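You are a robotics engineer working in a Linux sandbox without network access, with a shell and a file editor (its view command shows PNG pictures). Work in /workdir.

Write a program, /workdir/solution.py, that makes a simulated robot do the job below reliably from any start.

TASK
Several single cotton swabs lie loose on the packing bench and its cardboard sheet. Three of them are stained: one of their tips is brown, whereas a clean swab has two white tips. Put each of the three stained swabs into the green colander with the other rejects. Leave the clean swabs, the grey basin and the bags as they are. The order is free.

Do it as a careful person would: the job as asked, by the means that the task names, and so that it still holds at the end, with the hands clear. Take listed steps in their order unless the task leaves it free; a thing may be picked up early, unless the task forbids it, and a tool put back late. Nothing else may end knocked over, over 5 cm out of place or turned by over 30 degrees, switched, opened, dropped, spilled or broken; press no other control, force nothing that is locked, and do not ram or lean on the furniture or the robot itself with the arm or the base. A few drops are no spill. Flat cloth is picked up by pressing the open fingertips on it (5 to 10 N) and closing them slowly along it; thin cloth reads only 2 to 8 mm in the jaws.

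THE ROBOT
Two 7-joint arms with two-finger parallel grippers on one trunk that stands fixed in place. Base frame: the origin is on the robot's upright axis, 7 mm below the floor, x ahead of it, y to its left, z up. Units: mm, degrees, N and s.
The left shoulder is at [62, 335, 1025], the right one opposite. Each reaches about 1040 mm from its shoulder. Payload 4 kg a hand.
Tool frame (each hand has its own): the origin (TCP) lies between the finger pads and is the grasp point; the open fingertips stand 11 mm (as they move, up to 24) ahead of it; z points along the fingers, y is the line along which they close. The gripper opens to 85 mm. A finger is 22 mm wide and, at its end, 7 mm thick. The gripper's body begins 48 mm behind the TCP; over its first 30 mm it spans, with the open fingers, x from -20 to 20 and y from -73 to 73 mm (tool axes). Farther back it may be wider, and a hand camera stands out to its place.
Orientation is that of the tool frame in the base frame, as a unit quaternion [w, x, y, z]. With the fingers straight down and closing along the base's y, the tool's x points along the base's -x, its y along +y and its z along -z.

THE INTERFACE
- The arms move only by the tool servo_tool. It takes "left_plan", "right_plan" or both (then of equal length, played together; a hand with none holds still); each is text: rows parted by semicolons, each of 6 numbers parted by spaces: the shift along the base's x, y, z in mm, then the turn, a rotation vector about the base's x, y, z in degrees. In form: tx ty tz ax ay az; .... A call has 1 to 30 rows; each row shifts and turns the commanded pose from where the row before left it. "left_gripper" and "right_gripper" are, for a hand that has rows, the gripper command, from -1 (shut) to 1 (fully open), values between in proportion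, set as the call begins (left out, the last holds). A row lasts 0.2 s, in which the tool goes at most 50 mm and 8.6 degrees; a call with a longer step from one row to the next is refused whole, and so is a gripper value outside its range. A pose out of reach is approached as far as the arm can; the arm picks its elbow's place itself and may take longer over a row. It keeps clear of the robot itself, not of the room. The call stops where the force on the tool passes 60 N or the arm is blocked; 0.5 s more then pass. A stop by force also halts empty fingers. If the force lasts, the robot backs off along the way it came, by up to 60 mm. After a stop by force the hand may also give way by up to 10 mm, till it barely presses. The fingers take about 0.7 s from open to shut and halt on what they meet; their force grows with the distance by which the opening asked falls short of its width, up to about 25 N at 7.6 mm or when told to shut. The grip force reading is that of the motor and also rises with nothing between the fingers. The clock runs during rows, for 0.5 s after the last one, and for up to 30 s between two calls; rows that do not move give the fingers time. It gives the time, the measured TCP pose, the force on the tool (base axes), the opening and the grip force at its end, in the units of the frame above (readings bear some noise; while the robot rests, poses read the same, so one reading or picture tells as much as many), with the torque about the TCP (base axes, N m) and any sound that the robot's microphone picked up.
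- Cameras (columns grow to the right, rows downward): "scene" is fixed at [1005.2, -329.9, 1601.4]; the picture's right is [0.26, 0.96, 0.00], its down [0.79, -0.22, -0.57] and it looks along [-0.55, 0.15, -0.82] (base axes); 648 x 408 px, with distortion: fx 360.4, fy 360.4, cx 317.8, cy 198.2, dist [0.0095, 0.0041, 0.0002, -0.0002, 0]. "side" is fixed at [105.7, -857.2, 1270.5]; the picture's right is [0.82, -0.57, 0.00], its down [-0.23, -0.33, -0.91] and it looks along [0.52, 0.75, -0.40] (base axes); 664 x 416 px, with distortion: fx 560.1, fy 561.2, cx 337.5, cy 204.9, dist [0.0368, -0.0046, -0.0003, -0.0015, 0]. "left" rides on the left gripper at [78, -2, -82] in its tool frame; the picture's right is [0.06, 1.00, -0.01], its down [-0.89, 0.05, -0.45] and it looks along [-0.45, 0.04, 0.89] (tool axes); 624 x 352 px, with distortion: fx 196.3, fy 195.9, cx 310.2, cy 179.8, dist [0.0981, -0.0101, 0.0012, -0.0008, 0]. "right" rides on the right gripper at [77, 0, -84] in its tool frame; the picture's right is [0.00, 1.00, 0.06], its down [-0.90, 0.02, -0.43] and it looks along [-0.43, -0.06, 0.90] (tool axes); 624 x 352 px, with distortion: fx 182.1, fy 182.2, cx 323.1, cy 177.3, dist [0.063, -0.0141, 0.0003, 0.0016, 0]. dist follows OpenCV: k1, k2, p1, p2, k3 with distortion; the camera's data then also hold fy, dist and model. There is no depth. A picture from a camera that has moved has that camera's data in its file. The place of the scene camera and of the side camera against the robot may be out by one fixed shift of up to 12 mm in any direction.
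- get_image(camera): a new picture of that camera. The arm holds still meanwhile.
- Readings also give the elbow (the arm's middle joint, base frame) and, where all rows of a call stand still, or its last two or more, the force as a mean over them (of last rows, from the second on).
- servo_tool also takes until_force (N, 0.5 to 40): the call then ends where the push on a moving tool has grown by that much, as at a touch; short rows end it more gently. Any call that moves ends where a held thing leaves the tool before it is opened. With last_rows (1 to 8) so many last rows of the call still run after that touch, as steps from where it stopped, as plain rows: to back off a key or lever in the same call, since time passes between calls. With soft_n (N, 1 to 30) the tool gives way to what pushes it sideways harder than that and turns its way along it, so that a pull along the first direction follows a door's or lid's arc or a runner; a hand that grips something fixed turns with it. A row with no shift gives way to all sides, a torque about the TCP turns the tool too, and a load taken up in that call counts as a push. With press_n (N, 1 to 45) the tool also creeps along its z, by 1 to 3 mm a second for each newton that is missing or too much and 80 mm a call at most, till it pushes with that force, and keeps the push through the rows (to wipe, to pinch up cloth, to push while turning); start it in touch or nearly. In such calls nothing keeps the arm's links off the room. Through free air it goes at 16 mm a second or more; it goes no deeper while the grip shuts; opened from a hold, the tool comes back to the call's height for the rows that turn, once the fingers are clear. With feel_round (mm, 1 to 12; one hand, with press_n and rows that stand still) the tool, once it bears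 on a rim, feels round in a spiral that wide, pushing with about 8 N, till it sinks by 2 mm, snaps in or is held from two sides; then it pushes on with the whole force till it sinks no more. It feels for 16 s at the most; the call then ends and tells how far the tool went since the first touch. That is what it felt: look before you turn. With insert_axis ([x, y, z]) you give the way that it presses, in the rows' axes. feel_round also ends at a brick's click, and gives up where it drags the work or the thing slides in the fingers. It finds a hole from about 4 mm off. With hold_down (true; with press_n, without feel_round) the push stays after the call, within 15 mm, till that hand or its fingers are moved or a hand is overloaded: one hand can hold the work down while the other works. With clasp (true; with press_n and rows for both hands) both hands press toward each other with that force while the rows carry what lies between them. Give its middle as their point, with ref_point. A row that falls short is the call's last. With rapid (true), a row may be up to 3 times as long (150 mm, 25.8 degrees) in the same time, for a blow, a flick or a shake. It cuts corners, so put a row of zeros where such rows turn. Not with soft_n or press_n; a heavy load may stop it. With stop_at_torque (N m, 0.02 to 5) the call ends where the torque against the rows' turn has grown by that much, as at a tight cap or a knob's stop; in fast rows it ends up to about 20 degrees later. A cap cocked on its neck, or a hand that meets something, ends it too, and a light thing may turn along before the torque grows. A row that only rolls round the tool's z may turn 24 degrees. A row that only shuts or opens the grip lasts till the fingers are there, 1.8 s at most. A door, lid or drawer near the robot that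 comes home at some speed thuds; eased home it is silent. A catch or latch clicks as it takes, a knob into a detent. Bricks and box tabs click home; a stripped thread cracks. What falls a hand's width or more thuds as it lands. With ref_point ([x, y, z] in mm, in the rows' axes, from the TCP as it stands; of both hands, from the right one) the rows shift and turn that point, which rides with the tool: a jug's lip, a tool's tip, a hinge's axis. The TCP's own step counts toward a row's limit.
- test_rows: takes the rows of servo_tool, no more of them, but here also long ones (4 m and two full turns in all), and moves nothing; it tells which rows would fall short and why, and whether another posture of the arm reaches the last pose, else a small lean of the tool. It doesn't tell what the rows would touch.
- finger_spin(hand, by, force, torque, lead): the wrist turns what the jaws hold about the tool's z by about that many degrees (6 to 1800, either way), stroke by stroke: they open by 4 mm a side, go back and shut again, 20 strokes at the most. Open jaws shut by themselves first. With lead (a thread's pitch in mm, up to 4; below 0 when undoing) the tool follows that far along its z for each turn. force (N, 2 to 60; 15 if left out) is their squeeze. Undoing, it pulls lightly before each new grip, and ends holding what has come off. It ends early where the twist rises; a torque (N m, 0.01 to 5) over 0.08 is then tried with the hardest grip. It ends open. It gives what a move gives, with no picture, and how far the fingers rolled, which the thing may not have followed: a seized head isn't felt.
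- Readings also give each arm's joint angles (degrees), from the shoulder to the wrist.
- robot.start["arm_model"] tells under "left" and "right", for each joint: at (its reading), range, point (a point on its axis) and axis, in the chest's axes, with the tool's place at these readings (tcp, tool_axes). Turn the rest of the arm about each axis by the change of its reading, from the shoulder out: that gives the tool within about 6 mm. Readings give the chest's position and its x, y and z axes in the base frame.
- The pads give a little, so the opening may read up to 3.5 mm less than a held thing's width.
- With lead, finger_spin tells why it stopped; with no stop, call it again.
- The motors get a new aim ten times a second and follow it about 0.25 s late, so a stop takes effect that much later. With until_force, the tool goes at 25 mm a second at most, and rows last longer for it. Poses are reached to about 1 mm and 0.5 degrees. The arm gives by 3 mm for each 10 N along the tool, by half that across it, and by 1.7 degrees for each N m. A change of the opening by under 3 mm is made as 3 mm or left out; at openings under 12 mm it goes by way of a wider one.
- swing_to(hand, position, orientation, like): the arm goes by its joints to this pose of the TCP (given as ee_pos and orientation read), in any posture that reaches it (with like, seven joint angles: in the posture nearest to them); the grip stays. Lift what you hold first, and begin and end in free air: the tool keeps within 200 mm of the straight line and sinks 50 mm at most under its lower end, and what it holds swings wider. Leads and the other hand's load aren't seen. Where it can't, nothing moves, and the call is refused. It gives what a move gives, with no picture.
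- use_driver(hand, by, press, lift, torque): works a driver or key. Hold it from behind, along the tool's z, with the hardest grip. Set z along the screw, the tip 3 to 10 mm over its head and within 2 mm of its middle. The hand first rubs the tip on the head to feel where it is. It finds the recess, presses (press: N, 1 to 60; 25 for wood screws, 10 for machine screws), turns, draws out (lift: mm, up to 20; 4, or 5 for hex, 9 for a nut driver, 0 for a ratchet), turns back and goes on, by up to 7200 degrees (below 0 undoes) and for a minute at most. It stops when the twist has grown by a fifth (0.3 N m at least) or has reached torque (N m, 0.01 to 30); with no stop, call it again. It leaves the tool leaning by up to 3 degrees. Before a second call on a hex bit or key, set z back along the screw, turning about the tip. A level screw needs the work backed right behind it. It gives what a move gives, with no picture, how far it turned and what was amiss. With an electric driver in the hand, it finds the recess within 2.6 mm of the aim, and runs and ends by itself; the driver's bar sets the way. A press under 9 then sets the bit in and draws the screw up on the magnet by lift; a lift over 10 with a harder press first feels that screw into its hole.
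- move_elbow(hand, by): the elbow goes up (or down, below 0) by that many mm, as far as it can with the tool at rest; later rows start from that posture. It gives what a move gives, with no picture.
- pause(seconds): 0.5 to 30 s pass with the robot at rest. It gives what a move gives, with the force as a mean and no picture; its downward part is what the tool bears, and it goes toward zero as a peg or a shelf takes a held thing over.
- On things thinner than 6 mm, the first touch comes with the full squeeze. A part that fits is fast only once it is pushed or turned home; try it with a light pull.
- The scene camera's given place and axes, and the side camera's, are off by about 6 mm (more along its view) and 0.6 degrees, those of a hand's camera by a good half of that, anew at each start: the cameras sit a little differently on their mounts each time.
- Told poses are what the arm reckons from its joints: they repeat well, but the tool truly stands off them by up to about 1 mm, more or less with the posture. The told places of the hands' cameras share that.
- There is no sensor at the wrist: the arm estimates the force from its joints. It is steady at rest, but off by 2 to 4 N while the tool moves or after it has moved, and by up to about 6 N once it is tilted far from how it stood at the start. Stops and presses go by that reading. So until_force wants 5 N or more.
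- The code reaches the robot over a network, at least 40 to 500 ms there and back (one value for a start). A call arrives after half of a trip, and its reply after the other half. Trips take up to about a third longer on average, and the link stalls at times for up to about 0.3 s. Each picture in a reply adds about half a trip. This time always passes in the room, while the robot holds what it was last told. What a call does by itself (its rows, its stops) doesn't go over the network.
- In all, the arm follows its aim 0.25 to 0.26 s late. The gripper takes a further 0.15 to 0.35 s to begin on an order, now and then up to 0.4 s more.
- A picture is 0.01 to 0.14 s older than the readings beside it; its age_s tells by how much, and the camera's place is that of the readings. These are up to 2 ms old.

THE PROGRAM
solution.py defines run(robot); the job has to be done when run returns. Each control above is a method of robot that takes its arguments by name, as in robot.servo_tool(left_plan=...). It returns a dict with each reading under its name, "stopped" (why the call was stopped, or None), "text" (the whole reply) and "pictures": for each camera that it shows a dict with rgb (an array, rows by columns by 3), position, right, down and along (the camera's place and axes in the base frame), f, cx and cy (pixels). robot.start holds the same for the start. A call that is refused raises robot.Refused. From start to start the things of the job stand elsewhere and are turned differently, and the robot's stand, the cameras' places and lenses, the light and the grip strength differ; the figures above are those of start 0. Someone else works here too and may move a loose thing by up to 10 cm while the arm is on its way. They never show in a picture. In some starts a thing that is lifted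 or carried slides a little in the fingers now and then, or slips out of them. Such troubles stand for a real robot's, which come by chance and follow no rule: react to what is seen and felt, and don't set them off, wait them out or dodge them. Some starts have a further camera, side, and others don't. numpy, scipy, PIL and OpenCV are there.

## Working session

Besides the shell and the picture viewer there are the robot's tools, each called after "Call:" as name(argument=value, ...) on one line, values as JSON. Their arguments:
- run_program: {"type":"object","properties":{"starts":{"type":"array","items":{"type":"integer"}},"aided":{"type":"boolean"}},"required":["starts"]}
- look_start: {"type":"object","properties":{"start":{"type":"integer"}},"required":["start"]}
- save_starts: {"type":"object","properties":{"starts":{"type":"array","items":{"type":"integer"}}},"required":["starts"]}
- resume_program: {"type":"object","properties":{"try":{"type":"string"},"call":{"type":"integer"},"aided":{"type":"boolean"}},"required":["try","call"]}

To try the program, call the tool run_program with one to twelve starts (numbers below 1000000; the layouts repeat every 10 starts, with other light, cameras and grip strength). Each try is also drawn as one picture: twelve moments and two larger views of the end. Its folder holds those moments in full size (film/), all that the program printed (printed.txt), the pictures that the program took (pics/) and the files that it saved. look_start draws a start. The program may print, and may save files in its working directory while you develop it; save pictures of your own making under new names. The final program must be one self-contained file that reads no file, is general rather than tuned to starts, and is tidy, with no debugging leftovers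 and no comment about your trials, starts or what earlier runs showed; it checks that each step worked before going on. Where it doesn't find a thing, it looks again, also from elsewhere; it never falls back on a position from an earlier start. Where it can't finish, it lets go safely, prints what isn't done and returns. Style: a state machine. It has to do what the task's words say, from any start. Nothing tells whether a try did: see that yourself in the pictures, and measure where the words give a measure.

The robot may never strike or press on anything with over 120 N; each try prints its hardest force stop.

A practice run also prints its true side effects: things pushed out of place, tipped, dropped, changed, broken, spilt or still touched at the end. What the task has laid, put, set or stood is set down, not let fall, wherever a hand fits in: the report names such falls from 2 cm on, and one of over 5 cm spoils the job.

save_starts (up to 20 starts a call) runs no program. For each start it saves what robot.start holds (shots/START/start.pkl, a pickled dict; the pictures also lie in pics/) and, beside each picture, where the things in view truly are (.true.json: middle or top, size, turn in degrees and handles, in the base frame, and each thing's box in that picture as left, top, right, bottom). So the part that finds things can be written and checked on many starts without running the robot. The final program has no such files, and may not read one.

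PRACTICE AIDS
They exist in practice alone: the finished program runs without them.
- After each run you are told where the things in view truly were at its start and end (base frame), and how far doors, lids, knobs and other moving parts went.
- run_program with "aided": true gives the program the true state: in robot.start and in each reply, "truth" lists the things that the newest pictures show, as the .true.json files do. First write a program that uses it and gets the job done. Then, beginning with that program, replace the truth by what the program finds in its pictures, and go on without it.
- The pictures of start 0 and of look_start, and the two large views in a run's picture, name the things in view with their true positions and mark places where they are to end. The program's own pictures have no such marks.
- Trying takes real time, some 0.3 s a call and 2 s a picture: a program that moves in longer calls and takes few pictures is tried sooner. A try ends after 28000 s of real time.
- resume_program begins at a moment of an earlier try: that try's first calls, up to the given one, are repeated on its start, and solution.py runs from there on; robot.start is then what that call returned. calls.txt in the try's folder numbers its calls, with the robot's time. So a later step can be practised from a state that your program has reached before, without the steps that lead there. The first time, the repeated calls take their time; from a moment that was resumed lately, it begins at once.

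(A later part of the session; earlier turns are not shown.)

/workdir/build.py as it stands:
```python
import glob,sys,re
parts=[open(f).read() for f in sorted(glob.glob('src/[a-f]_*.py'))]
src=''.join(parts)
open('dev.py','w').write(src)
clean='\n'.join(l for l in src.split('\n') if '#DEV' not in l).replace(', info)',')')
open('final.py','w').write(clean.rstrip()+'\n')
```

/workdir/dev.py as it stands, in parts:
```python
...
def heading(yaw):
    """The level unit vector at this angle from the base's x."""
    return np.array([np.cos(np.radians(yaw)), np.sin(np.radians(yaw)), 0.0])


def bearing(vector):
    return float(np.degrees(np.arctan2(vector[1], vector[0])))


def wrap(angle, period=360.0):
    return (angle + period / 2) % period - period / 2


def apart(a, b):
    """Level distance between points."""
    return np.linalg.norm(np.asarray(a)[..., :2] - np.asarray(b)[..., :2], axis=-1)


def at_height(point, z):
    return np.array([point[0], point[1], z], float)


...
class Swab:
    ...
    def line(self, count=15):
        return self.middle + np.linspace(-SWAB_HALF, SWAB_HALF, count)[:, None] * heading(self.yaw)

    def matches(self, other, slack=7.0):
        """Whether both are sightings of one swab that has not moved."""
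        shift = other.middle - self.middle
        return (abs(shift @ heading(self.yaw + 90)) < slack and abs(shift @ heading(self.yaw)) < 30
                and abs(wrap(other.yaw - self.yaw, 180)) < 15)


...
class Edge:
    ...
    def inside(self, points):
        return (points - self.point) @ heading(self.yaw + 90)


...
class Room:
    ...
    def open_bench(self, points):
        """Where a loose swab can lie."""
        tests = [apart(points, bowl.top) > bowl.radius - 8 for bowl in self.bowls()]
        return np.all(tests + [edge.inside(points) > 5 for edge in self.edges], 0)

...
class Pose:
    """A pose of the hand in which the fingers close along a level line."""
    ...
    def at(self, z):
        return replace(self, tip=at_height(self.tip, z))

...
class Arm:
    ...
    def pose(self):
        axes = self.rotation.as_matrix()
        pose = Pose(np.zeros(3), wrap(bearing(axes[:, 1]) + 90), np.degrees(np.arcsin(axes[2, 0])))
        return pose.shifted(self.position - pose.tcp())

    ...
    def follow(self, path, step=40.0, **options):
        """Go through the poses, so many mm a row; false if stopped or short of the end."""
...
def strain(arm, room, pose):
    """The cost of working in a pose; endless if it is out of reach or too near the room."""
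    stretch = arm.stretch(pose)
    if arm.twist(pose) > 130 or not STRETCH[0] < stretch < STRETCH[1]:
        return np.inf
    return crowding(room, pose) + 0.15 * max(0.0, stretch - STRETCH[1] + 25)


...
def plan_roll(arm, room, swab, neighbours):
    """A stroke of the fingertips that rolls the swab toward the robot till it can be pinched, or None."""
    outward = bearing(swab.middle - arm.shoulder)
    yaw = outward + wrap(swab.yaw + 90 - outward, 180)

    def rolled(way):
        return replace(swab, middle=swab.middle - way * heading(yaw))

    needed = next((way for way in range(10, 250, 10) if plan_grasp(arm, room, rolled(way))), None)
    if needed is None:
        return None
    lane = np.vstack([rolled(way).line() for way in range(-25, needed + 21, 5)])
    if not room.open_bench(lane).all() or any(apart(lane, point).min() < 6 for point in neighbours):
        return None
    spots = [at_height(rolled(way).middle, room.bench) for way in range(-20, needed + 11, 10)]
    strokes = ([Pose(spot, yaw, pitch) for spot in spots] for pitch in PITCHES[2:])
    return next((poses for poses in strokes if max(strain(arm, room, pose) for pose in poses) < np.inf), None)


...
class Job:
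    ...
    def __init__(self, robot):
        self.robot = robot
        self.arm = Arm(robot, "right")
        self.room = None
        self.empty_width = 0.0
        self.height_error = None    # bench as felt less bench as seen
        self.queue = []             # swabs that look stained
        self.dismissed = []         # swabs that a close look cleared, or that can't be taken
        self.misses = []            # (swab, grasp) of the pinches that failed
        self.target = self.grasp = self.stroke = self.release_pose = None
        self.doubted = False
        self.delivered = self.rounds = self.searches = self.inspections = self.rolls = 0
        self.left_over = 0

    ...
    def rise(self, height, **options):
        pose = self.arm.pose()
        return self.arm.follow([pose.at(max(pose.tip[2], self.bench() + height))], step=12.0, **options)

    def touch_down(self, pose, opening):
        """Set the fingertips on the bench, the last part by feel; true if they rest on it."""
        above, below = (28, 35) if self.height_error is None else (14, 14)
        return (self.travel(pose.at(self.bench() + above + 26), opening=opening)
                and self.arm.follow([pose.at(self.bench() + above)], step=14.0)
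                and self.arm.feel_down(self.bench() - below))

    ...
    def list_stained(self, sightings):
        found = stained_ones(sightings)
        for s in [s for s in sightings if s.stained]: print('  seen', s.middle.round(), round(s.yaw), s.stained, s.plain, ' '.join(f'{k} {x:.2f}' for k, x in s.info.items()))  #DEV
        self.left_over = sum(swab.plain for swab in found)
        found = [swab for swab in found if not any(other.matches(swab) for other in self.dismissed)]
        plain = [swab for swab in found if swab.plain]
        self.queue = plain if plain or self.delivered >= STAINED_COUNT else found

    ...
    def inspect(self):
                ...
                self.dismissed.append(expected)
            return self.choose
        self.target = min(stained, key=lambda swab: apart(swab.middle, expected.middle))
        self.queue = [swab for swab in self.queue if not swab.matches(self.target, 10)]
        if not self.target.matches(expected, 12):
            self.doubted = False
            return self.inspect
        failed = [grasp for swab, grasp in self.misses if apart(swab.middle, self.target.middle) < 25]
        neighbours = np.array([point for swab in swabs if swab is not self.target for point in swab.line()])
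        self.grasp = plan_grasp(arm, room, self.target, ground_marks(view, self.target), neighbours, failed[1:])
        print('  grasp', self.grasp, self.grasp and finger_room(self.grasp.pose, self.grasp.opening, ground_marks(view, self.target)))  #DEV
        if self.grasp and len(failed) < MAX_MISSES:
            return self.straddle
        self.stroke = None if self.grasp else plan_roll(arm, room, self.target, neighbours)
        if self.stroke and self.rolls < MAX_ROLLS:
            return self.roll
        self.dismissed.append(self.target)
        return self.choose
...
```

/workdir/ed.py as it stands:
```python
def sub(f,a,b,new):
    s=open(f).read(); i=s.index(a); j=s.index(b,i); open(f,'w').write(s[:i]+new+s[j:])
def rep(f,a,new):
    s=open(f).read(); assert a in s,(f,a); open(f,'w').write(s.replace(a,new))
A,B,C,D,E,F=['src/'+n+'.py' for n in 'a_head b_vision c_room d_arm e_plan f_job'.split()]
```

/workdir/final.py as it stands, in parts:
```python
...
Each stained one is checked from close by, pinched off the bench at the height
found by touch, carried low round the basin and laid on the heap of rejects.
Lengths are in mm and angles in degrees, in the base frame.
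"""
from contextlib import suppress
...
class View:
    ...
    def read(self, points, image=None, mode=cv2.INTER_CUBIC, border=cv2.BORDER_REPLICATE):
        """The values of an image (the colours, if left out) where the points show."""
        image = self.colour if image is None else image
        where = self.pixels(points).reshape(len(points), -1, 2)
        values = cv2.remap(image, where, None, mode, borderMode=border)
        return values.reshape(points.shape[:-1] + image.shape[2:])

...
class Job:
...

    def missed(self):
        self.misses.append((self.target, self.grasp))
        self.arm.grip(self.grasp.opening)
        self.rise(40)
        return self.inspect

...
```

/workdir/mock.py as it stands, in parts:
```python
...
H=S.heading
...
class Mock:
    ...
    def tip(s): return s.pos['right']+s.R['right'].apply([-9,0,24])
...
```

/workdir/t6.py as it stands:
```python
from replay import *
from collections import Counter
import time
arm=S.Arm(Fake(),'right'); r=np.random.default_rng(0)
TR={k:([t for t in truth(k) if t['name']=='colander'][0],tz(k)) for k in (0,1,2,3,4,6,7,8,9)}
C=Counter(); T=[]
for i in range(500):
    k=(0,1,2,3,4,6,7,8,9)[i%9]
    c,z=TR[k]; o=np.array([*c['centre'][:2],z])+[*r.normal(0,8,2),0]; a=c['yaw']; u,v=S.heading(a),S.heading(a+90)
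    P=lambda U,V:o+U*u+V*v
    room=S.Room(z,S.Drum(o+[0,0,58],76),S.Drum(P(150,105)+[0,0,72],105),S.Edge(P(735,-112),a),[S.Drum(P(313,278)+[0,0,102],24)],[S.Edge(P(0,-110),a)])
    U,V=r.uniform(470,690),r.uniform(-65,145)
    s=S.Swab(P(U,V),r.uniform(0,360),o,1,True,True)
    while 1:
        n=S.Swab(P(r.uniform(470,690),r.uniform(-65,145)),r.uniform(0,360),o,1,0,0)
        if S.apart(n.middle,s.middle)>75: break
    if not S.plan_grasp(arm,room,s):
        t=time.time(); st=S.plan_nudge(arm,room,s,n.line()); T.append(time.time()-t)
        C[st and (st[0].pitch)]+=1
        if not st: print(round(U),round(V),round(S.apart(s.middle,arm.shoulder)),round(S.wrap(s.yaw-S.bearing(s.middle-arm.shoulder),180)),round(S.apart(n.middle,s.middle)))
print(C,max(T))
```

```bash
cd /workdir && python3 - <<'EOF'
from ed import *
rep(E,'''    if not room.open_bench(lane).all() or any(apart(lane, point).min() < 6 for point in neighbours):
        return None
''','''    on_bench = room.edges and all(edge.inside(lane).min() > 12 for edge in room.edges)
    if not on_bench or any(apart(lane, point).min() < 6 for point in neighbours):
        return None
''')
rep(F,'''        self.dismissed = []         # swabs''','''        self.clean = []             # sightings of the other swabs
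        self.dismissed = []         # swabs''')
rep(F,'''        self.left_over = sum(swab.plain for swab in found)
''','''        self.clean = [swab for swab in sightings if not any(swab.matches(other, 12) for other in found)]
        self.left_over = sum(swab.plain for swab in found)
''')
rep(F,'''        neighbours = np.array([point for swab in swabs if swab is not self.target for point in swab.line()])
''','''        others = [swab for swab in swabs if swab is not self.target]
        others += [swab for swab in self.clean if not swab.matches(self.target)]
        neighbours = np.array([point for swab in others for point in swab.line()])
''')
EOF
python3 build.py
cat > rolltest.py <<'EOF'


class RollJob(Job):
    done = False

    def straddle(self):
        arm, room, swab = self.arm, self.room, self.target
        outward = bearing(swab.middle - arm.shoulder)
        if self.done:
            return super().straddle()
        if abs(wrap(swab.yaw - outward, 180)) < 75:
            return self.choose
        self.done = True
        yaw = outward + wrap(swab.yaw + 90 - outward, 180)
        poses = [Pose(at_height(swab.middle + w * heading(yaw), room.bench), yaw, 47) for w in range(-20, 141, 10)]
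        print('SETUP', [round(strain(arm, room, p), 1) for p in poses])
        if self.touch_down(poses[0], 20):
            z = arm.pose().tip[2] + 0.3
            arm.follow([pose.at(z) for pose in poses[1:]], step=3.5, until_force=12.0)
        self.rise(40)
        return self.survey


def run(robot):
    np.set_printoptions(precision=1, suppress=True, legacy='1.25', linewidth=200)
    RollJob(robot).run()
    print(' ' * 2200)
EOF
cat dev.py rolltest.py > solution.py; python3 -c "import solution"; sed -i 's/plan_nudge/plan_roll/' t6.py; python3 t6.py | tail -25
```

```text
679 32 893 -86 100
644 52 829 89 125
654 98 912 -44 99
663 133 934 89 213
685 56 898 46 216
682 73 862 85 147
678 45 839 75 121
678 42 898 52 219
642 139 867 -73 154
618 -55 776 67 79
636 -27 778 -79 175
658 137 874 46 166
686 75 883 51 211
665 65 821 87 91
630 -33 784 87 120
645 74 847 86 81
663 -18 783 -87 190
680 -54 773 83 124
515 107 762 -85 90
583 33 775 81 84
645 47 765 -84 110
570 86 754 81 83
Counter({None: 22, 12: 19, 22: 14, 32: 11, 17: 11, 27: 6, 47: 4, 37: 4}) 0.18411564826965332
```

Call:
run_program(starts=[106,108])

```text
start 106: the program ran to its end; ended at 242 s after 111 calls; force stops 0; side effects: none; picture: runs/012_start106/film.png
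truly, at the start (base frame, mm): stained swab middle [736.0, -406.0, 731.0], turned 83.0 degrees; colander middle [372.0, 43.0, 759.0], turned -52.0 degrees; stained swab middle [754.0, -236.0, 731.0], turned 18.0 degrees; stained swab middle [580.0, -290.0, 731.0], turned 52.0 degrees; lopsided swab middle [380.0, 32.0, 769.0], turned 128.0 degrees; one-tipped swab middle [410.0, 43.0, 772.0], turned 71.0 degrees; lopsided swab middle [367.0, 26.0, 767.0], turned 70.0 degrees; lopsided swab middle [377.0, 36.0, 769.0], turned -38.0 degrees; lopsided swab middle [407.0, 41.0, 771.0], turned 59.0 degrees; lopsided swab middle [384.0, 49.0, 771.0], turned 93.0 degrees; one-tipped swab middle [364.0, 3.0, 769.0], turned -7.0 degrees; lopsided swab middle [366.0, 17.0, 762.0], turned 137.0 degrees; lopsided swab middle [371.0, 64.0, 773.0], turned 74.0 degrees; lopsided swab middle [405.0, 36.0, 766.0], turned 95.0 degrees; lopsided swab middle [340.0, 40.0, 767.0], turned -66.0 degrees; lopsided swab middle [380.0, 22.0, 762.0], turned 66.0 degrees
truly, at the end (base frame, mm): stained swab middle [368.0, 43.0, 776.0], turned -162.0 degrees; colander middle [372.0, 43.0, 759.0], turned -52.0 degrees; stained swab middle [379.0, 38.0, 776.0], turned 50.0 degrees; stained swab middle [375.0, 41.0, 775.0], turned 49.0 degrees; cotton swab middle [516.0, -76.0, 783.0], turned -28.0 degrees; cotton swab middle [531.0, -64.0, 785.0], turned -39.0 degrees; cotton swab middle [520.0, -50.0, 785.0], turned 146.0 degrees; cotton swab middle [534.0, -52.0, 787.0], turned 135.0 degrees; cotton swab middle [514.0, -46.0, 782.0], turned -20.0 degrees; cotton swab middle [517.0, -60.0, 771.0], turned -39.0 degrees; cotton swab middle [534.0, -43.0, 787.0], turned 131.0 degrees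; cotton swab middle [422.0, -88.0, 751.0], turned -34.0 degrees; cotton swab middle [512.0, -62.0, 768.0], turned -59.0 degrees; cotton swab middle [425.0, -83.0, 751.0], turned -34.0 degrees; cotton swab middle [559.0, -70.0, 782.0], turned -7.0 degrees; cotton swab middle [534.0, -52.0, 779.0], turned -33.0 degrees
truly, parts that move: packing scale tare button slides from 0 (shut) to 2 (open) mm: -0 at the start, -0 to -0 on the way, -0 at the end
rue [ 727.3 -380.9  904. ] [-0.4  0.6  0. ] 0.0 [0.2, 1.0, -1.0] [-11, 40, -10, 83, 12, 32, -8]  
    241.6 right True [ 447.1 -170.2 1001.5] [-0.6  0.9  0.1] 0.0 [0.2, -0.6, 0.1] [-8, 3, -30, 119, 1, 32, 2]  
STATE report
Done: the stained swabs are in the colander, and none is left on the bench.

start 108: the program ran to its end; ended at 268 s after 109 calls; force stops 0; side effects: none; picture: runs/012_start108/film.png
truly, at the start (base frame, mm): stained swab middle [759.0, -354.0, 720.0], turned 84.0 degrees; colander middle [372.0, 58.0, 748.0], turned -42.0 degrees; stained swab middle [794.0, -149.0, 720.0], turned 28.0 degrees; stained swab middle [612.0, -222.0, 720.0], turned 66.0 degrees; cotton swab middle [536.0, 16.0, 778.0], turned -7.0 degrees; cotton swab middle [520.0, 77.0, 773.0], turned -149.0 degrees; cotton swab middle [530.0, 18.0, 777.0], turned 4.0 degrees; cotton swab middle [499.0, 44.0, 776.0], turned -73.0 degrees; cotton swab middle [578.0, 81.0, 775.0], turned -156.0 degrees; one-tipped swab middle [537.0, 24.0, 774.0], turned -15.0 degrees; cotton swab middle [605.0, 53.0, 780.0], turned -44.0 degrees; cotton swab middle [540.0, 47.0, 772.0], turned -4.0 degrees; cotton swab middle [549.0, 40.0, 773.0], turned -6.0 degrees; cotton swab middle [543.0, 54.0, 771.0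], turned -8.0 degrees; cotton swab middle [609.0, 56.0, 779.0], turned -43.0 degrees; cotton swab middle [546.0, 43.0, 772.0], turned -3.0 degrees
truly, at the end (base frame, mm): stained swab middle [372.0, 61.0, 764.0], turned 53.0 degrees; colander middle [372.0, 58.0, 748.0], turned -42.0 degrees; stained swab middle [383.0, 51.0, 764.0], turned 51.0 degrees; stained swab middle [374.0, 56.0, 763.0], turned 53.0 degrees; cotton swab middle [531.0, -32.0, 772.0], turned -19.0 degrees; cotton swab middle [441.0, -60.0, 739.0], turned -24.0 degrees; cotton swab middle [443.0, -55.0, 740.0], turned -24.0 degrees; cotton swab middle [435.0, -68.0, 733.0], turned -24.0 degrees; cotton swab middle [438.0, -62.0, 735.0], turned -24.0 degrees; cotton swab middle [444.0, -50.0, 740.0], turned -24.0 degrees; cotton swab middle [433.0, -75.0, 730.0], turned -24.0 degrees; cotton swab middle [442.0, -57.0, 736.0], turned -24.0 degrees; cotton swab middle [544.0, -18.0, 774.0], turned -29.0 degrees; cotton swab middle [438.0, -64.0, 731.0], turned -24.0 degrees; cotton swab middle [443.0, -52.0, 736.0], turned -24.0 degrees; cotton swab middle [435.0, -71.0, 728.0], turned -24.0 degrees
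truly, parts that move: packing scale tare button slides from 0 (shut) to 2 (open) mm: -0 at the start, -0 to -0 on the way, -0 at the end
ight True [ 721.6 -379.4  893.7] [0.3 0.2 0.2] 0.0 [1.4, 0.6, -2.2] [6, 40, 19, 85, -25, 32, 20]  
    267.7 right True [ 448.3 -171.5 1002.1] [ 0.6 -0.4  0.7] 0.0 [1.1, 0.7, 1.0] [33, 2, 13, 120, -4, 32, 8]  
STATE report
Done: the stained swabs are in the colander, and none is left on the bench.
```

```bash
cd /workdir && cp dev.py solution.py; sed -i "s/'nudge'/'roll'/" brief2.py; python3 brief2.py runs/012_start106 runs/012_start108
```

```text
== runs/012_start106

ins 027 (735,-406,83T) (579,-290,52T) g22 
ins 029 (735,-406,82T) (754,-236,17T) g22 
ins 032 (736,-405,83T) g22 SETUP 
sur (579,-289,51T) (754,-235,17T) (578,-290,52T) (577,-290,52T) (752,-235,20T) (890,-423,83T) (753,-235,18T) (891,-424,83T) (753,-235,15T) 
ins 060 (579,-290,52T) g22 b0., 0. w 1.9 LAY 
ins 077 (891,-424,83T) (755,-235,17T) g22 b-1.9, -0.6 w 1.9 LAY 
ins 095 (892,-424,83T) g- N [('911', '-426'), ('762', '-407')] p27 turn 130 
ins 105 (752,-408,83T) g22 b0.2, 2.  w 1.9 LAY 
sur 
== runs/012_start108

ins 027 (756,-356,84T) (610,-226,65T) g22 
ins 029 (756,-354,83T) (790,-151,28T) g22 
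ins 032 (759,-357,83T) g17 SETUP 
sur (607,-224,65T) (606,-224,65T) (606,-224,65T) (788,-149,30T) (906,-369,84T) (788,-150,28T) (906,-370,84T) (790,-151,25T) 
ins 060 (609,-227,65T) g22 b1.3, 0.5 w 1.9 LAY 
ins 077 (790,-150,28T) g22 b0., 0. w 1.9 LAY 
ins 095 (908,-370,83T) g- N [('927', '-372'), ('768', '-353')] p32 turn 140 
ins 104 (754,-356,83T) g17 b0., 0. w 1.9 LAY 
sur 
```

View /workdir/runs/012_start108/film.png

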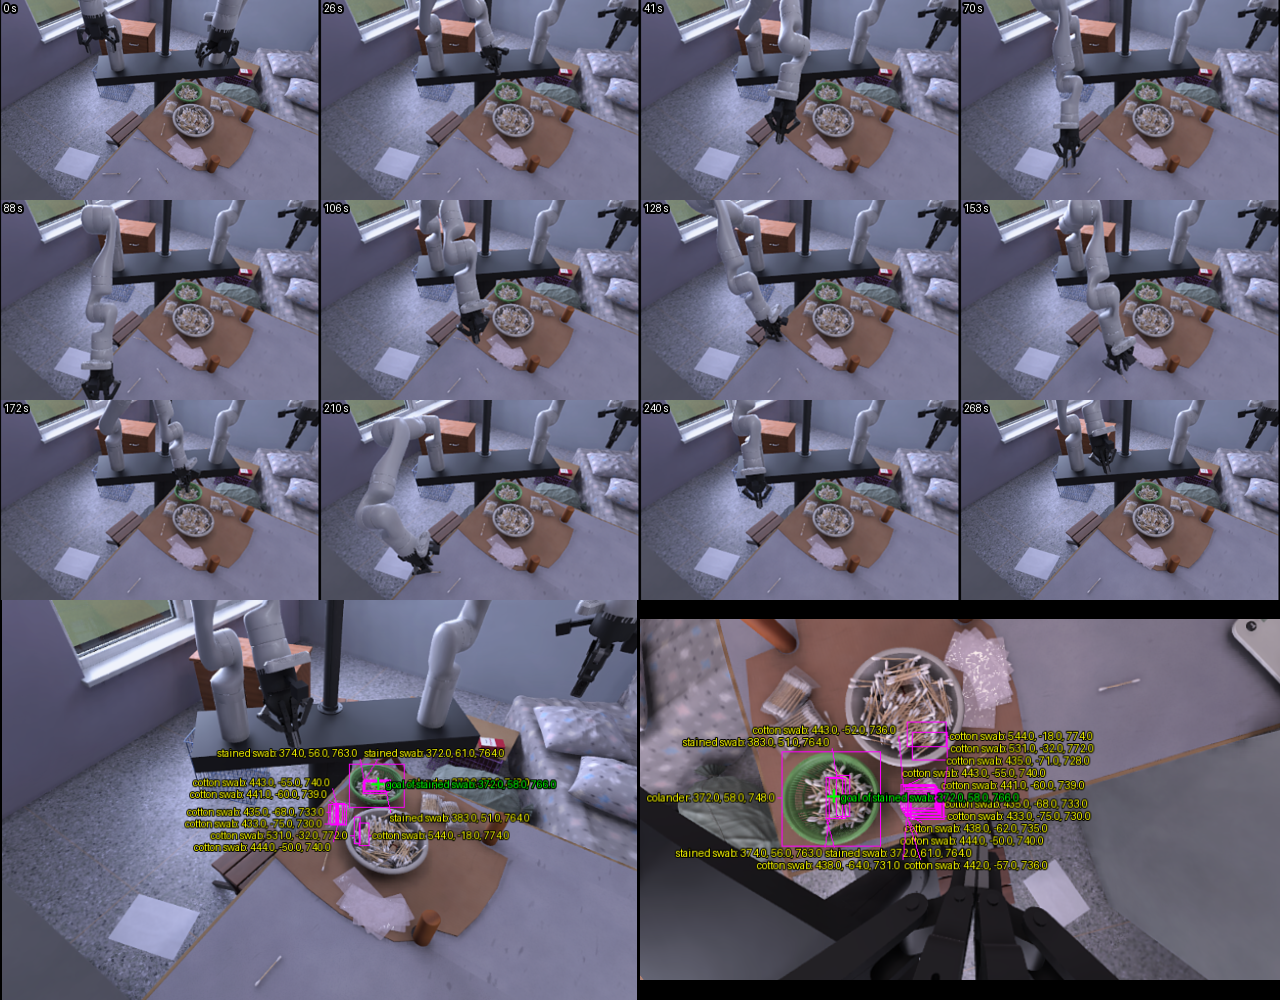

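```bash
cd /workdir && python3 - <<'EOF'
from ed import *
rep(F,"swab.matches(other, 12) for other in found","swab.matches(other, 20) for other in found")
rep(F,'''        others = [swab for swab in swabs if swab is not self.target]
        others += [swab for swab in self.clean if not swab.matches(self.target)]
        neighbours = np.array([point for swab in others for point in swab.line()])
''','''        neighbours = self.neighbours(swabs)
''')
rep(F,'''    def missed(self):
''','''    def neighbours(self, in_view):
        """Points on the swabs beside the target: those in view, and those seen before."""
        others = [swab for swab in in_view if swab is not self.target]
        others += [swab for swab in self.clean if not swab.matches(self.target)]
        return np.array([point for swab in others for point in swab.line()])

    def missed(self):
''')
rep(A,'''found by touch, carried low round the basin and laid on the heap of rejects.
''','''found by touch, carried low round the basin and laid on the heap of rejects.
One that lies too far off to be pinched is first rolled nearer.
''')
EOF
python3 build.py; awk 'length>120' final.py; grep -n -i -E "print\(|DEV|info|trial|run [0-9]|start [0-9]|open\(|nudge" final.py; python3 -m pyflakes final.py 2>&1 | head; nproc; sed -n 1,200p mock.py | head -120
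```

```text
117:    def footprint(self, z, step, spread=1.5):
237:    grid = view.footprint(z + SWAB_RADIUS, 1.5)
323:    coarse = view.footprint(z, 4.0, spread=1.8)
848:                print(f"A call was refused: {refusal}")
942:        print("The green colander was not found.")
1088:        print("The green colander was not found again.")
1137:            print(f"Not done: {missing} stained swab(s) could not be put into the colander.")
1139:            print("Done: the stained swabs are in the colander, and none is left on the bench.")
python3.13: No module named pyflakes
2
"""Crude kinematic stand-in for the robot, to test the program's logic only."""
from tools import *
import sys, io, contextlib, dev as S
from scipy.spatial.transform import Rotation as Rot
H=S.heading
src=loadpic('runs/004_start1/pics/008_right.png')
def crop(c,z): return S.View(src).read(S.level_grid(np.array([*c,z]),110,1.0),src['rgb'])
COL=crop((368.3,22.4),771); BAS=crop((541,-23),775)
class Refused(Exception): pass
class Mock:
    Refused=Refused
    def __init__(s,seed,trouble=''):
        r=s.r=np.random.default_rng(seed); k=[0,1,2,3,4,6,7,8,9][seed%9]; st=s.start=load(k+10*(seed%4)); s.trouble=trouble
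        c=[t for t in truth(k) if t['name']=='colander'][0]; s.z=tz(k); s.o=np.array([*c['centre'][:2],s.z]); s.a=c['yaw']; s.u=H(s.a); s.v=H(s.a+90)
        s.col=s.o.copy(); P=s.P
        s.sw=[[P(455,128),s.a+70,1],[P(r.uniform(365,420),r.uniform(-60,-20)),s.a+r.uniform(100,130),1],[P(270,0),s.a+20,0],[P(10,130),s.a+95,0]]
        for st_ in (1,0):
            while 1:
                p=P(r.uniform(470,690),r.uniform(-65,140))
                if min(S.apart(p,w[0]) for w in s.sw)>65: break
            s.sw.append([p,r.uniform(0,360),st_])
        s.pos={h:np.array(st[h+'_ee_pos']) for h in('left','right')}; s.R={h:Rot.from_quat([0,1,0,0]) for h in s.pos}; s.w=85.; s.held=None; s.t=0; s.bad=[]; s.done=0; s.calls=0
        p=st['pictures']['right']; Ri=s.R['right'].inv(); s.cam=dict(p); s.c0=Ri.apply(p['position']-s.pos['right']); s.ax=Ri.apply([p[k] for k in('right','down','along')]); s.err=r.normal(0,2,3)
        s.rays=Ri.apply(ray(p,np.mgrid[:624,:352].T.reshape(-1,2))); s.gap=[999,999]
    def P(s,u,v): return s.o+u*s.u+v*s.v
    def reply(s,stop=None):
        d=dict(s.start,stopped=stop,time=round(s.t,1),pictures={}); s.calls+=1
        for h in s.pos: q=s.R[h].as_quat(); d[h+'_ee_pos']=s.pos[h].round(1).tolist(); d[h+'_orientation']=[q[3],*q[:3]]
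        d['right_width']=s.w; return d
    def swing_to(s,hand,position,orientation,like): s.pos[hand]=np.array(position); s.R[hand]=Rot.from_quat(orientation[1:]+orientation[:1]); return s.reply()
    def move_elbow(s,hand,by): return s.reply()
    def tip(s): return s.pos['right']+s.R['right'].apply([-9,0,24])
    def drop(s):
        w=s.held; s.held=None; w[0]=S.at_height(s.tip(),s.z); w[1]=S.bearing(s.R['right'].apply([0,1,0]))+90
        if S.apart(w[0],s.col)<35:
            s.sw=[x for x in s.sw if x is not w]; s.done+=w[2]
            if not w[2]: s.bad.append('clean')
            if not 50<s.tip()[2]-s.z<66: s.bad.append(f'height {s.tip()[2]-s.z:.0f}')
    def servo_tool(s,left_plan=None,right_plan=None,right_gripper=None,until_force=None):
        h='left' if left_plan else 'right'; rows=np.array([[float(x) for x in r.split()] for r in (left_plan or right_plan).split(';')]); s.t+=.8
        assert len(rows)<=30 and np.linalg.norm(rows[:,:3],axis=1).max()<=50 and np.linalg.norm(rows[:,3:],axis=1).max()<=8.6
        if right_gripper is not None:
            assert -1<=right_gripper<=1; w=(right_gripper+1)*42.5
            if w>3 and s.held: s.drop()
            if w<1 and not s.held and s.tip()[2]<s.z+3:
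                for x in s.sw:
                    d=x[0]-s.tip()
                    if abs(d@H(x[1]+90))<s.w/2-1 and abs(d@H(x[1]))<30: s.held=x
            s.w=2. if s.held else w
        for r in rows:
            s.pos[h]=s.pos[h]+r[:3]; s.R[h]=Rot.from_rotvec(r[3:],degrees=True)*s.R[h]; s.t+=.2
            if h=='left': continue
            B=s.pos[h]+s.R[h].apply(S.HAND_POINTS); d=np.linalg.norm(s.pos[h]-s.R[h].apply([0,0,310])-[62,-335,1025])
            if not 245<d<735: s.bad.append(f'reach {d:.0f}')
            rm=S.Room(s.z,S.Drum(s.P(150,105)+[0,0,68],103),None,S.Edge(s.P(735,-115),s.a),[S.Drum(s.P(*q)+[0,0,95],18) for q in((313,270),(-33,313))])
            s.gap=np.minimum(s.gap,[rm.things_gap(B),rm.wall_gap(B)])
            if 'm' in s.trouble:
                for x in s.sw:
                    if x[2] and not s.held and np.linalg.norm(s.tip()-x[0])<s.r.uniform(0,160) and 'm' in s.trouble:
                        p=x[0]+s.r.uniform(10,100)*H(s.r.uniform(0,360))
                        if (p-s.o)@s.v>-70 and (p-s.o)@s.u<740: x[0]=p; x[1]+=s.r.uniform(-30,30); s.trouble=s.trouble.replace('m','',1); print('MOVED',p)
            if 'c' in s.trouble and s.held and S.apart(s.tip(),s.col)<s.r.uniform(0,200): s.col=s.P(-60,s.r.uniform(-30,70)); s.trouble=s.trouble.replace('c',''); print('MOVED COL')
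            if 's' in s.trouble and s.held and s.r.random()<.03: s.drop(); s.w=0; s.trouble=s.trouble.replace('s','',1); print('SLIP'); return s.reply('the held thing left the tool')
            if B[:,2].min()<s.z and r[2]<0:
                if until_force: s.pos[h][2]+=s.z-B[:,2].min(); return s.reply('the force on the tool changed')
                if B[:,2].min()<s.z-3: s.bad.append('ram')
        return s.reply()
    def get_image(s,camera):
        R=s.R['right']; p=dict(s.cam,position=s.pos['right']+R.apply(s.c0+s.err)); p['right'],p['down'],p['along']=R.apply(s.ax)
        D=R.apply(s.rays).reshape(352,624,3); e=p['position']; hit=lambda z:e+D*((z-e[2])/np.minimum(D[...,2:],-1e-3))
        Q=hit(s.z)-s.o; U=Q@s.u; V=Q@s.v; im=np.zeros((352,624,3))+[110,108,118]+s.r.normal(0,14,(352,624,1))
        eu,ev=(e-s.o)@s.u,(e-s.o)@s.v; du,dv=D@s.u,D@s.v
        t=(735-eu)/du; im[(t>0)&(abs(ev+t*dv+265)<150)]=[120,122,138]; t=(-115-ev)/dv; im[(t>0)&(eu+t*du>735)]=[95,92,102]
        im[(V>-115)&(U>-150)]=[150,120,100]; im[(V>-108)&(U>-143)]=[150,142,160]; im[(V>-104)&(U>-140)&(U<335+.15*(V+100))&(V<360)]=[145,105,80]
        im=im.clip(0,255).astype(np.uint8)
        def body(pts,c):
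            q=project(p,pts); q=q[np.isfinite(q).all(1)]
            if len(q)>2: cv2.fillConvexPoly(big,cv2.convexHull((q*4+1.5).round().astype(np.int32)),c)
        big=cv2.resize(im,None,fx=4,fy=4,interpolation=0)
        for x in s.sw:
            if x is s.held: continue
            for a,b,w,c in((-25,25,1,(205,168,140)),(24,37,2.2,(215,208,222)),(-37,-24,2.2,(140,112,88) if x[2] else (215,208,222))):
                body([x[0]+[0,0,2.5]+i*H(x[1])+j*H(x[1]+90) for i in(a,b) for j in(-w,w)],c)
        for q in((313,270),(-33,313)): body([s.P(*q)+18*H(a)+[0,0,z] for a in range(0,360,20) for z in(0,95)],(150,70,30))
        im=cv2.resize(big,(624,352),interpolation=cv2.INTER_AREA)
        for tex,c,z,r in((COL,s.col,58,76),(BAS,s.P(150,105),62,102)):
            Q=(hit(s.z+z)-c)[...,:2]; m=np.linalg.norm(Q,axis=-1)<r; i=(Q[m]+110).round().astype(int); im[m]=tex[i[:,0],i[:,1]]
        big=cv2.resize(im,None,fx=4,fy=4,interpolation=0)
        for k in(-1,1):
            for b in((-11,11,k*s.w/2,k*(s.w/2+8),-16,24),(-15,15,k*s.w/2,k*(s.w/2+14),-60,-16)): body(s.pos['right']+R.apply(S.box_points(*b,10)),(30,30,32))
        im=cv2.GaussianBlur(cv2.resize(big,(624,352),interpolation=cv2.INTER_AREA),(0,0),.7)
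        p['rgb']=(im+s.r.normal(0,2,im.shape)).clip(0,255).astype(np.uint8); p['position']=s.pos['right']+R.apply(s.c0); s.last=p
        return dict(s.reply(),pictures={'right':p})
def one(a):
    seed,tr=a; m=Mock(seed,tr); out=io.StringIO()
    with contextlib.redirect_stdout(out): S.run(m)
    o=out.getvalue(); open(f'/tmp/mock{seed}.txt','w').write(o)
    return (seed,tr,'done',m.done,sorted(set(m.bad))[:4],'gap',m.gap.round(),'t',round(m.t),m.calls,o.strip().split('\n')[-1][:8],[l.split('pitch=')[-1][:2].replace('  ','-') if 'grasp' in l else 'N'+l.split('pitch=')[-1] for l in o.split('\n') if 'grasp' in l or 'stroke' in l])
if __name__=='__main__':
    import multiprocessing as mp; cv2.setNumThreads(1)
    for r in mp.Pool(2).imap(one,[(k,sys.argv[3]) for k in range(int(sys.argv[1]),int(sys.argv[2]))]): print(*r,flush=True)
```

```bash
cd /workdir && grep -n "def neighbours" final.py && python3 - <<'EOF'
from ed import *
s=open('mock.py').read()
if 'ROLLS' not in s:
    rep('mock.py',"            if B[:,2].min()<s.z and r[2]<0:","""            if not s.held and B[:,2].min()<s.z+2:  # ROLLS
                for x in s.sw:
                    d=x[0]-s.tip(); n=H(x[1]+90)
                    if abs(s.R[h].apply([0,1,0])@n)<.3 and abs(d@n)<6 and abs(d@H(x[1]))<30: x[0]=x[0]+(r[:3]@n)*n
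            if B[:,2].min()<s.z and r[2]<0:""")
EOF
OMP_NUM_THREADS=1 timeout 560 python3 mock.py 200 236 'mcs' | cut -c1-170
```

```text
900:    def neighbours(self, in_view):
200 mcs done 3 ['height 79'] gap [ 33. 172.] t 131 81 Done: th ['22', '22', '22']
201 mcs done 2 [] gap [ 37. 110.] t 323 211 Not done ['22', '22', '22']
202 mcs done 2 [] gap [36. 97.] t 195 131 Not done ['22', '22', '22']
203 mcs done 3 [] gap [ 33. 158.] t 147 92 Done: th ['22', '22', '22', '22']
204 mcs done 3 ['height 75'] gap [35. 79.] t 145 92 Done: th ['22', '22', '22']
205 mcs done 2 [] gap [ 36. 117.] t 201 131 Not done ['22', '22', '22']
206 mcs done 3 [] gap [ 36. 130.] t 152 94 Done: th ['22', '22', '32']
207 mcs done 3 [] gap [ 38. 184.] t 194 120 Done: th ['22', '22', '22', '22', '22', '22']
208 mcs done 3 [] gap [ 36. 166.] t 184 112 Done: th ['-', 'N17) 9', '22', '22', '22', '22']
209 mcs done 3 [] gap [37. 68.] t 171 105 Done: th ['22', '22', '22', '22']
210 mcs done 2 [] gap [37. 70.] t 201 132 Not done ['22', '22', '22']
211 mcs done 3 [] gap [ 29. 101.] t 188 121 Done: th ['22', '22', '22', '22']
212 mcs done 3 [] gap [34. 30.] t 146 89 Done: th ['22', '22', '22', '2)']
213 mcs done 2 [] gap [33. 69.] t 219 145 Not done ['22', '22', '22']
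214 mcs done 3 [] gap [35. 48.] t 159 97 Done: th ['22', '22', '22', '-', 'N27) 6', '37']
215 mcs done 3 [] gap [28. 59.] t 195 120 Done: th ['22', '22', '37', '22']
216 mcs done 3 [] gap [ 35. 162.] t 154 98 Done: th ['22', '22', '22', '22', '22']
217 mcs done 2 [] gap [ 36. 109.] t 172 107 Not done ['22', '22', '22', '-']
218 mcs done 3 ['height 77'] gap [35. 79.] t 151 94 Done: th ['22', '22', '22']
219 mcs done 3 [] gap [35. 61.] t 147 92 Done: th ['22', '22', '22', '32']
220 mcs done 3 [] gap [19. 52.] t 207 126 Done: th ['22', '22', '22', '47', '47', '-', 'N17) 9', '22']
221 mcs done 3 [] gap [ 37. 101.] t 170 104 Done: th ['22', '22', '22', '22']
222 mcs done 3 [] gap [28. 79.] t 176 105 Done: th ['22', '22', '22', '42']
223 mcs done 3 [] gap [34. 27.] t 147 91 Done: th ['22', '22', '22', '27']
224 mcs done 3 ['height 83'] gap [36. 98.] t 155 98 Done: th ['22', '22', '22', '22']
225 mcs done 3 [] gap [ 35. 151.] t 165 99 Done: th ['22', '22', '22', '22', '22']
226 mcs done 2 [] gap [17. 39.] t 248 165 Not done ['22', '-', '22', '27', '-', '-']
227 mcs done 3 [] gap [ 38. 172.] t 180 116 Done: th ['22', '22', '22', '22']
228 mcs done 3 ['height 77'] gap [ 37. 186.] t 148 94 Done: th ['22', '22', '22']
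229 mcs done 2 [] gap [ 37. 150.] t 199 132 Not done ['22', '22', '22']
230 mcs done 3 [] gap [37. 70.] t 148 91 Done: th ['22', '22', '22', '22']
231 mcs done 3 [] gap [34. 83.] t 146 92 Done: th ['22', '22', '22', '22']
232 mcs done 3 [] gap [ 29. 125.] t 173 105 Done: th ['22', '22', '22', '22']
233 mcs done 3 [] gap [34. 38.] t 168 105 Done: th ['22', '22', '22', '22', '-', 'N12) 7', '22']
234 mcs done 3 [] gap [ 39. 183.] t 161 99 Done: th ['22', '22', '22', '-', 'N12) 5', '22']
235 mcs done 3 [] gap [ 35. 166.] t 157 99 Done: th ['22', '22', '22', '22', '22']
```

```bash
cd /workdir && for s in 201 202 205 210 213 229; do echo "$s $(grep -m1 ROOM /tmp/mock$s.txt | grep -o 'colander=Drum(top=array([^)]*)') $(grep -A1 SLIP /tmp/mock$s.txt | tail -1 | cut -c1-60) $(grep -n -E 'MOVED COL|SLIP' /tmp/mock$s.txt | tr '\n' ' ')"; done; grep -E "STATE|grasp|MOVED|SLIP" /tmp/mock217.txt | cut -c1-50 | sed 's/STATE //' | tr '\n' ' '; echo; grep -B3 "grasp None" /tmp/mock217.txt /tmp/mock226.txt | grep near | cut -c1-80; grep STATE /tmp/mock201.txt | sed 's/STATE //' | tr '\n' ' '
```

```text
201 colander=Drum(top=array([411.8,  17.1, 780.9])     45.4 right False [410.8  16.  828.6] [-0.1 -0.1 -0.1] 0  67:MOVED COL 68:SLIP 
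202 colander=Drum(top=array([400.2,  35.3, 782.6])     42.2 right False [ 600.7 -168.5  834.2] [ 201.4 -202.7   70:SLIP 112:MOVED COL 
205 colander=Drum(top=array([369.5,  55.4, 774.4])     48.6 right False [356.   70.  824.6] [ 25.4 -31.3  -0.1] 63:MOVED COL 69:SLIP 
210 colander=Drum(top=array([412.1,  16.8, 778.6])     46.2 right False [412.8  36.9 829.2] [ -4.8 -63.2  -0. ] 70:MOVED COL 76:SLIP 
213 colander=Drum(top=array([359.1,  99.1, 768.1])     76.4 right False [486.7 -64.1 821.2] [  98.2 -193.5   -0 71:MOVED COL 103:SLIP 
229 colander=Drum(top=array([399. ,  32.5, 783.6])     45.8 right False [388.5  49.6 834.2] [ 19.1 -36.5  -0. ] 64:MOVED COL 70:SLIP 
prepare find_bench measure_room choose inspect MOVED [ 676.6 -246.8  713. ] inspect   grasp Grasp(pose=Pose(tip=array([ 675.5, -248.4, straddle pinch carry MOVED COL SLIP lost survey choose inspect   grasp Grasp(pose=Pose(tip=array([ 763.3, -238.3, straddle pinch carry aim carry aim lay choose inspect   grasp Grasp(pose=Pose(tip=array([ 776.7, -438.3, straddle pinch carry aim lay choose survey choose inspect   grasp None None choose survey finish report 
/tmp/mock217.txt-  near [366.5  18.8 719.9] 49 True False wood 0.23 shine 0.12 o
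/tmp/mock226.txt-  near [ 646.7 -380.1  712.7] 73 True True wood 0.24 shine 0.31
/tmp/mock226.txt-  near [ 640.1 -158.5  712.7] 33 True True wood 0.23 shine 0.37
/tmp/mock226.txt-  near [ 640.5 -158.3  712.7] 32 True True wood 0.23 shine 0.37
/tmp/mock226.txt-  near [ 640.2 -158.6  712.7] 33 True True wood 0.23 shine 0.37
prepare find_bench measure_room choose inspect inspect straddle pinch carry lost survey choose inspect straddle pinch carry aim carry aim lay choose inspect straddle pinch carry aim lay choose survey choose inspect choose survey choose inspect choose survey choose inspect choose survey choose inspect choose survey choose inspect choose survey choose inspect choose survey choose inspect choose survey choose inspect choose survey finish report 
```

```bash
cd /workdir && python3 build.py && cp final.py solution.py && python3 - <<'EOF'
import ast,re
s=open('solution.py').read(); t=ast.parse(s)
names=[n.name for n in ast.walk(t) if isinstance(n,(ast.FunctionDef,ast.ClassDef))]+[x.id for n in t.body if isinstance(n,ast.Assign) for x in n.targets]+[a.asname or a.name for n in t.body if isinstance(n,(ast.Import,ast.ImportFrom)) for a in n.names]
print('unused',[n for n in names if len(re.findall(r'\b'+n+r'\b',s))<2], len(s.splitlines()))
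import solution
EOF
sed -n 1,20p solution.py; sed -n '/def inspect/,/def straddle/p' solution.py; tail -12 solution.py
```

```text
unused [] 1143
"""Put the three stained cotton swabs into the green colander.

The right hand's camera maps the bench and sorts the loose swabs by their tips.
Each stained one is checked from close by, pinched off the bench at the height
found by touch, carried low round the basin and laid on the heap of rejects.
One that lies too far off to be pinched is first rolled nearer.
Lengths are in mm and angles in degrees, in the base frame.
"""
from contextlib import suppress
from dataclasses import dataclass, field, replace
from itertools import combinations, product

import cv2
import numpy as np
from scipy import ndimage
from scipy.spatial.transform import Rotation

STAINED_COUNT = 3
SWAB_HALF = 37.0        # half the length of a swab
SWAB_TIP = 30.5         # from its middle to the middle of a cotton tip
    def inspect(self):
        """Look at the target from close by: is it there, is it stained, and how can it be taken?"""
        arm, room, expected = self.arm, self.room, self.target
        self.inspections += 1
        if self.inspections > MAX_INSPECTIONS:
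            return self.survey
        grasp = plan_grasp(arm, room, expected)
        over = grasp.pose if grasp else Pose(expected.middle, bearing(expected.middle - arm.shoulder), LOOK_PITCH)
        hover = over.at(room.bench + 60).shifted(-(25 + 1.4 * over.pitch) * heading(over.yaw))
        self.travel(eased(arm, room, hover), opening=20)
        view = arm.look()
        swabs = loose_swabs(view, room)
        stained = [swab for swab in swabs if swab.plain or swab.stained and swab.matches(expected, 12)]
        if not stained:
            if any(swab.matches(expected) for swab in swabs) or not expected.plain:
                self.dismissed.append(expected)
            return self.choose
        self.target = min(stained, key=lambda swab: apart(swab.middle, expected.middle))
        self.queue = [swab for swab in self.queue if not swab.matches(self.target, 10)]
        if not self.target.matches(expected, 12):
            self.doubted = False
            return self.inspect
        failed = [grasp for swab, grasp in self.misses if apart(swab.middle, self.target.middle) < 25]
        neighbours = self.neighbours(swabs)
        self.grasp = plan_grasp(arm, room, self.target, ground_marks(view, self.target), neighbours, failed[1:])
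        if self.grasp and len(failed) < MAX_MISSES:
            return self.straddle
        self.stroke = None if self.grasp else plan_roll(arm, room, self.target, neighbours)
        if self.stroke and self.rolls < MAX_ROLLS:
            return self.roll
        self.dismissed.append(self.target)
        return self.choose

    def roll(self):
        """The swab lies crosswise at the end of the arm's reach: roll it nearer, then look again."""
        arm, start, end = self.arm, self.stroke[0], self.stroke[-1]
        self.rolls += 1
        if self.touch_down(start, opening=20):
            z = arm.pose().tip[2] + 0.5
            arm.follow([pose.at(z) for pose in self.stroke[1:]], step=3.5, until_force=12.0)
            way = (self.target.middle - arm.pose().tip) @ heading(end.yaw) + 5
            self.target = replace(self.target, middle=self.target.middle - max(way, 0.0) * heading(end.yaw))
        self.rise(40)
        return self.inspect

    def straddle(self):
        return self.report

    def report(self):
        missing = max(STAINED_COUNT - self.delivered, self.left_over)
        if missing > 0:
            print(f"Not done: {missing} stained swab(s) could not be put into the colander.")
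        else:
            print("Done: the stained swabs are in the colander, and none is left on the bench.")


def run(robot):
    Job(robot).run()
```

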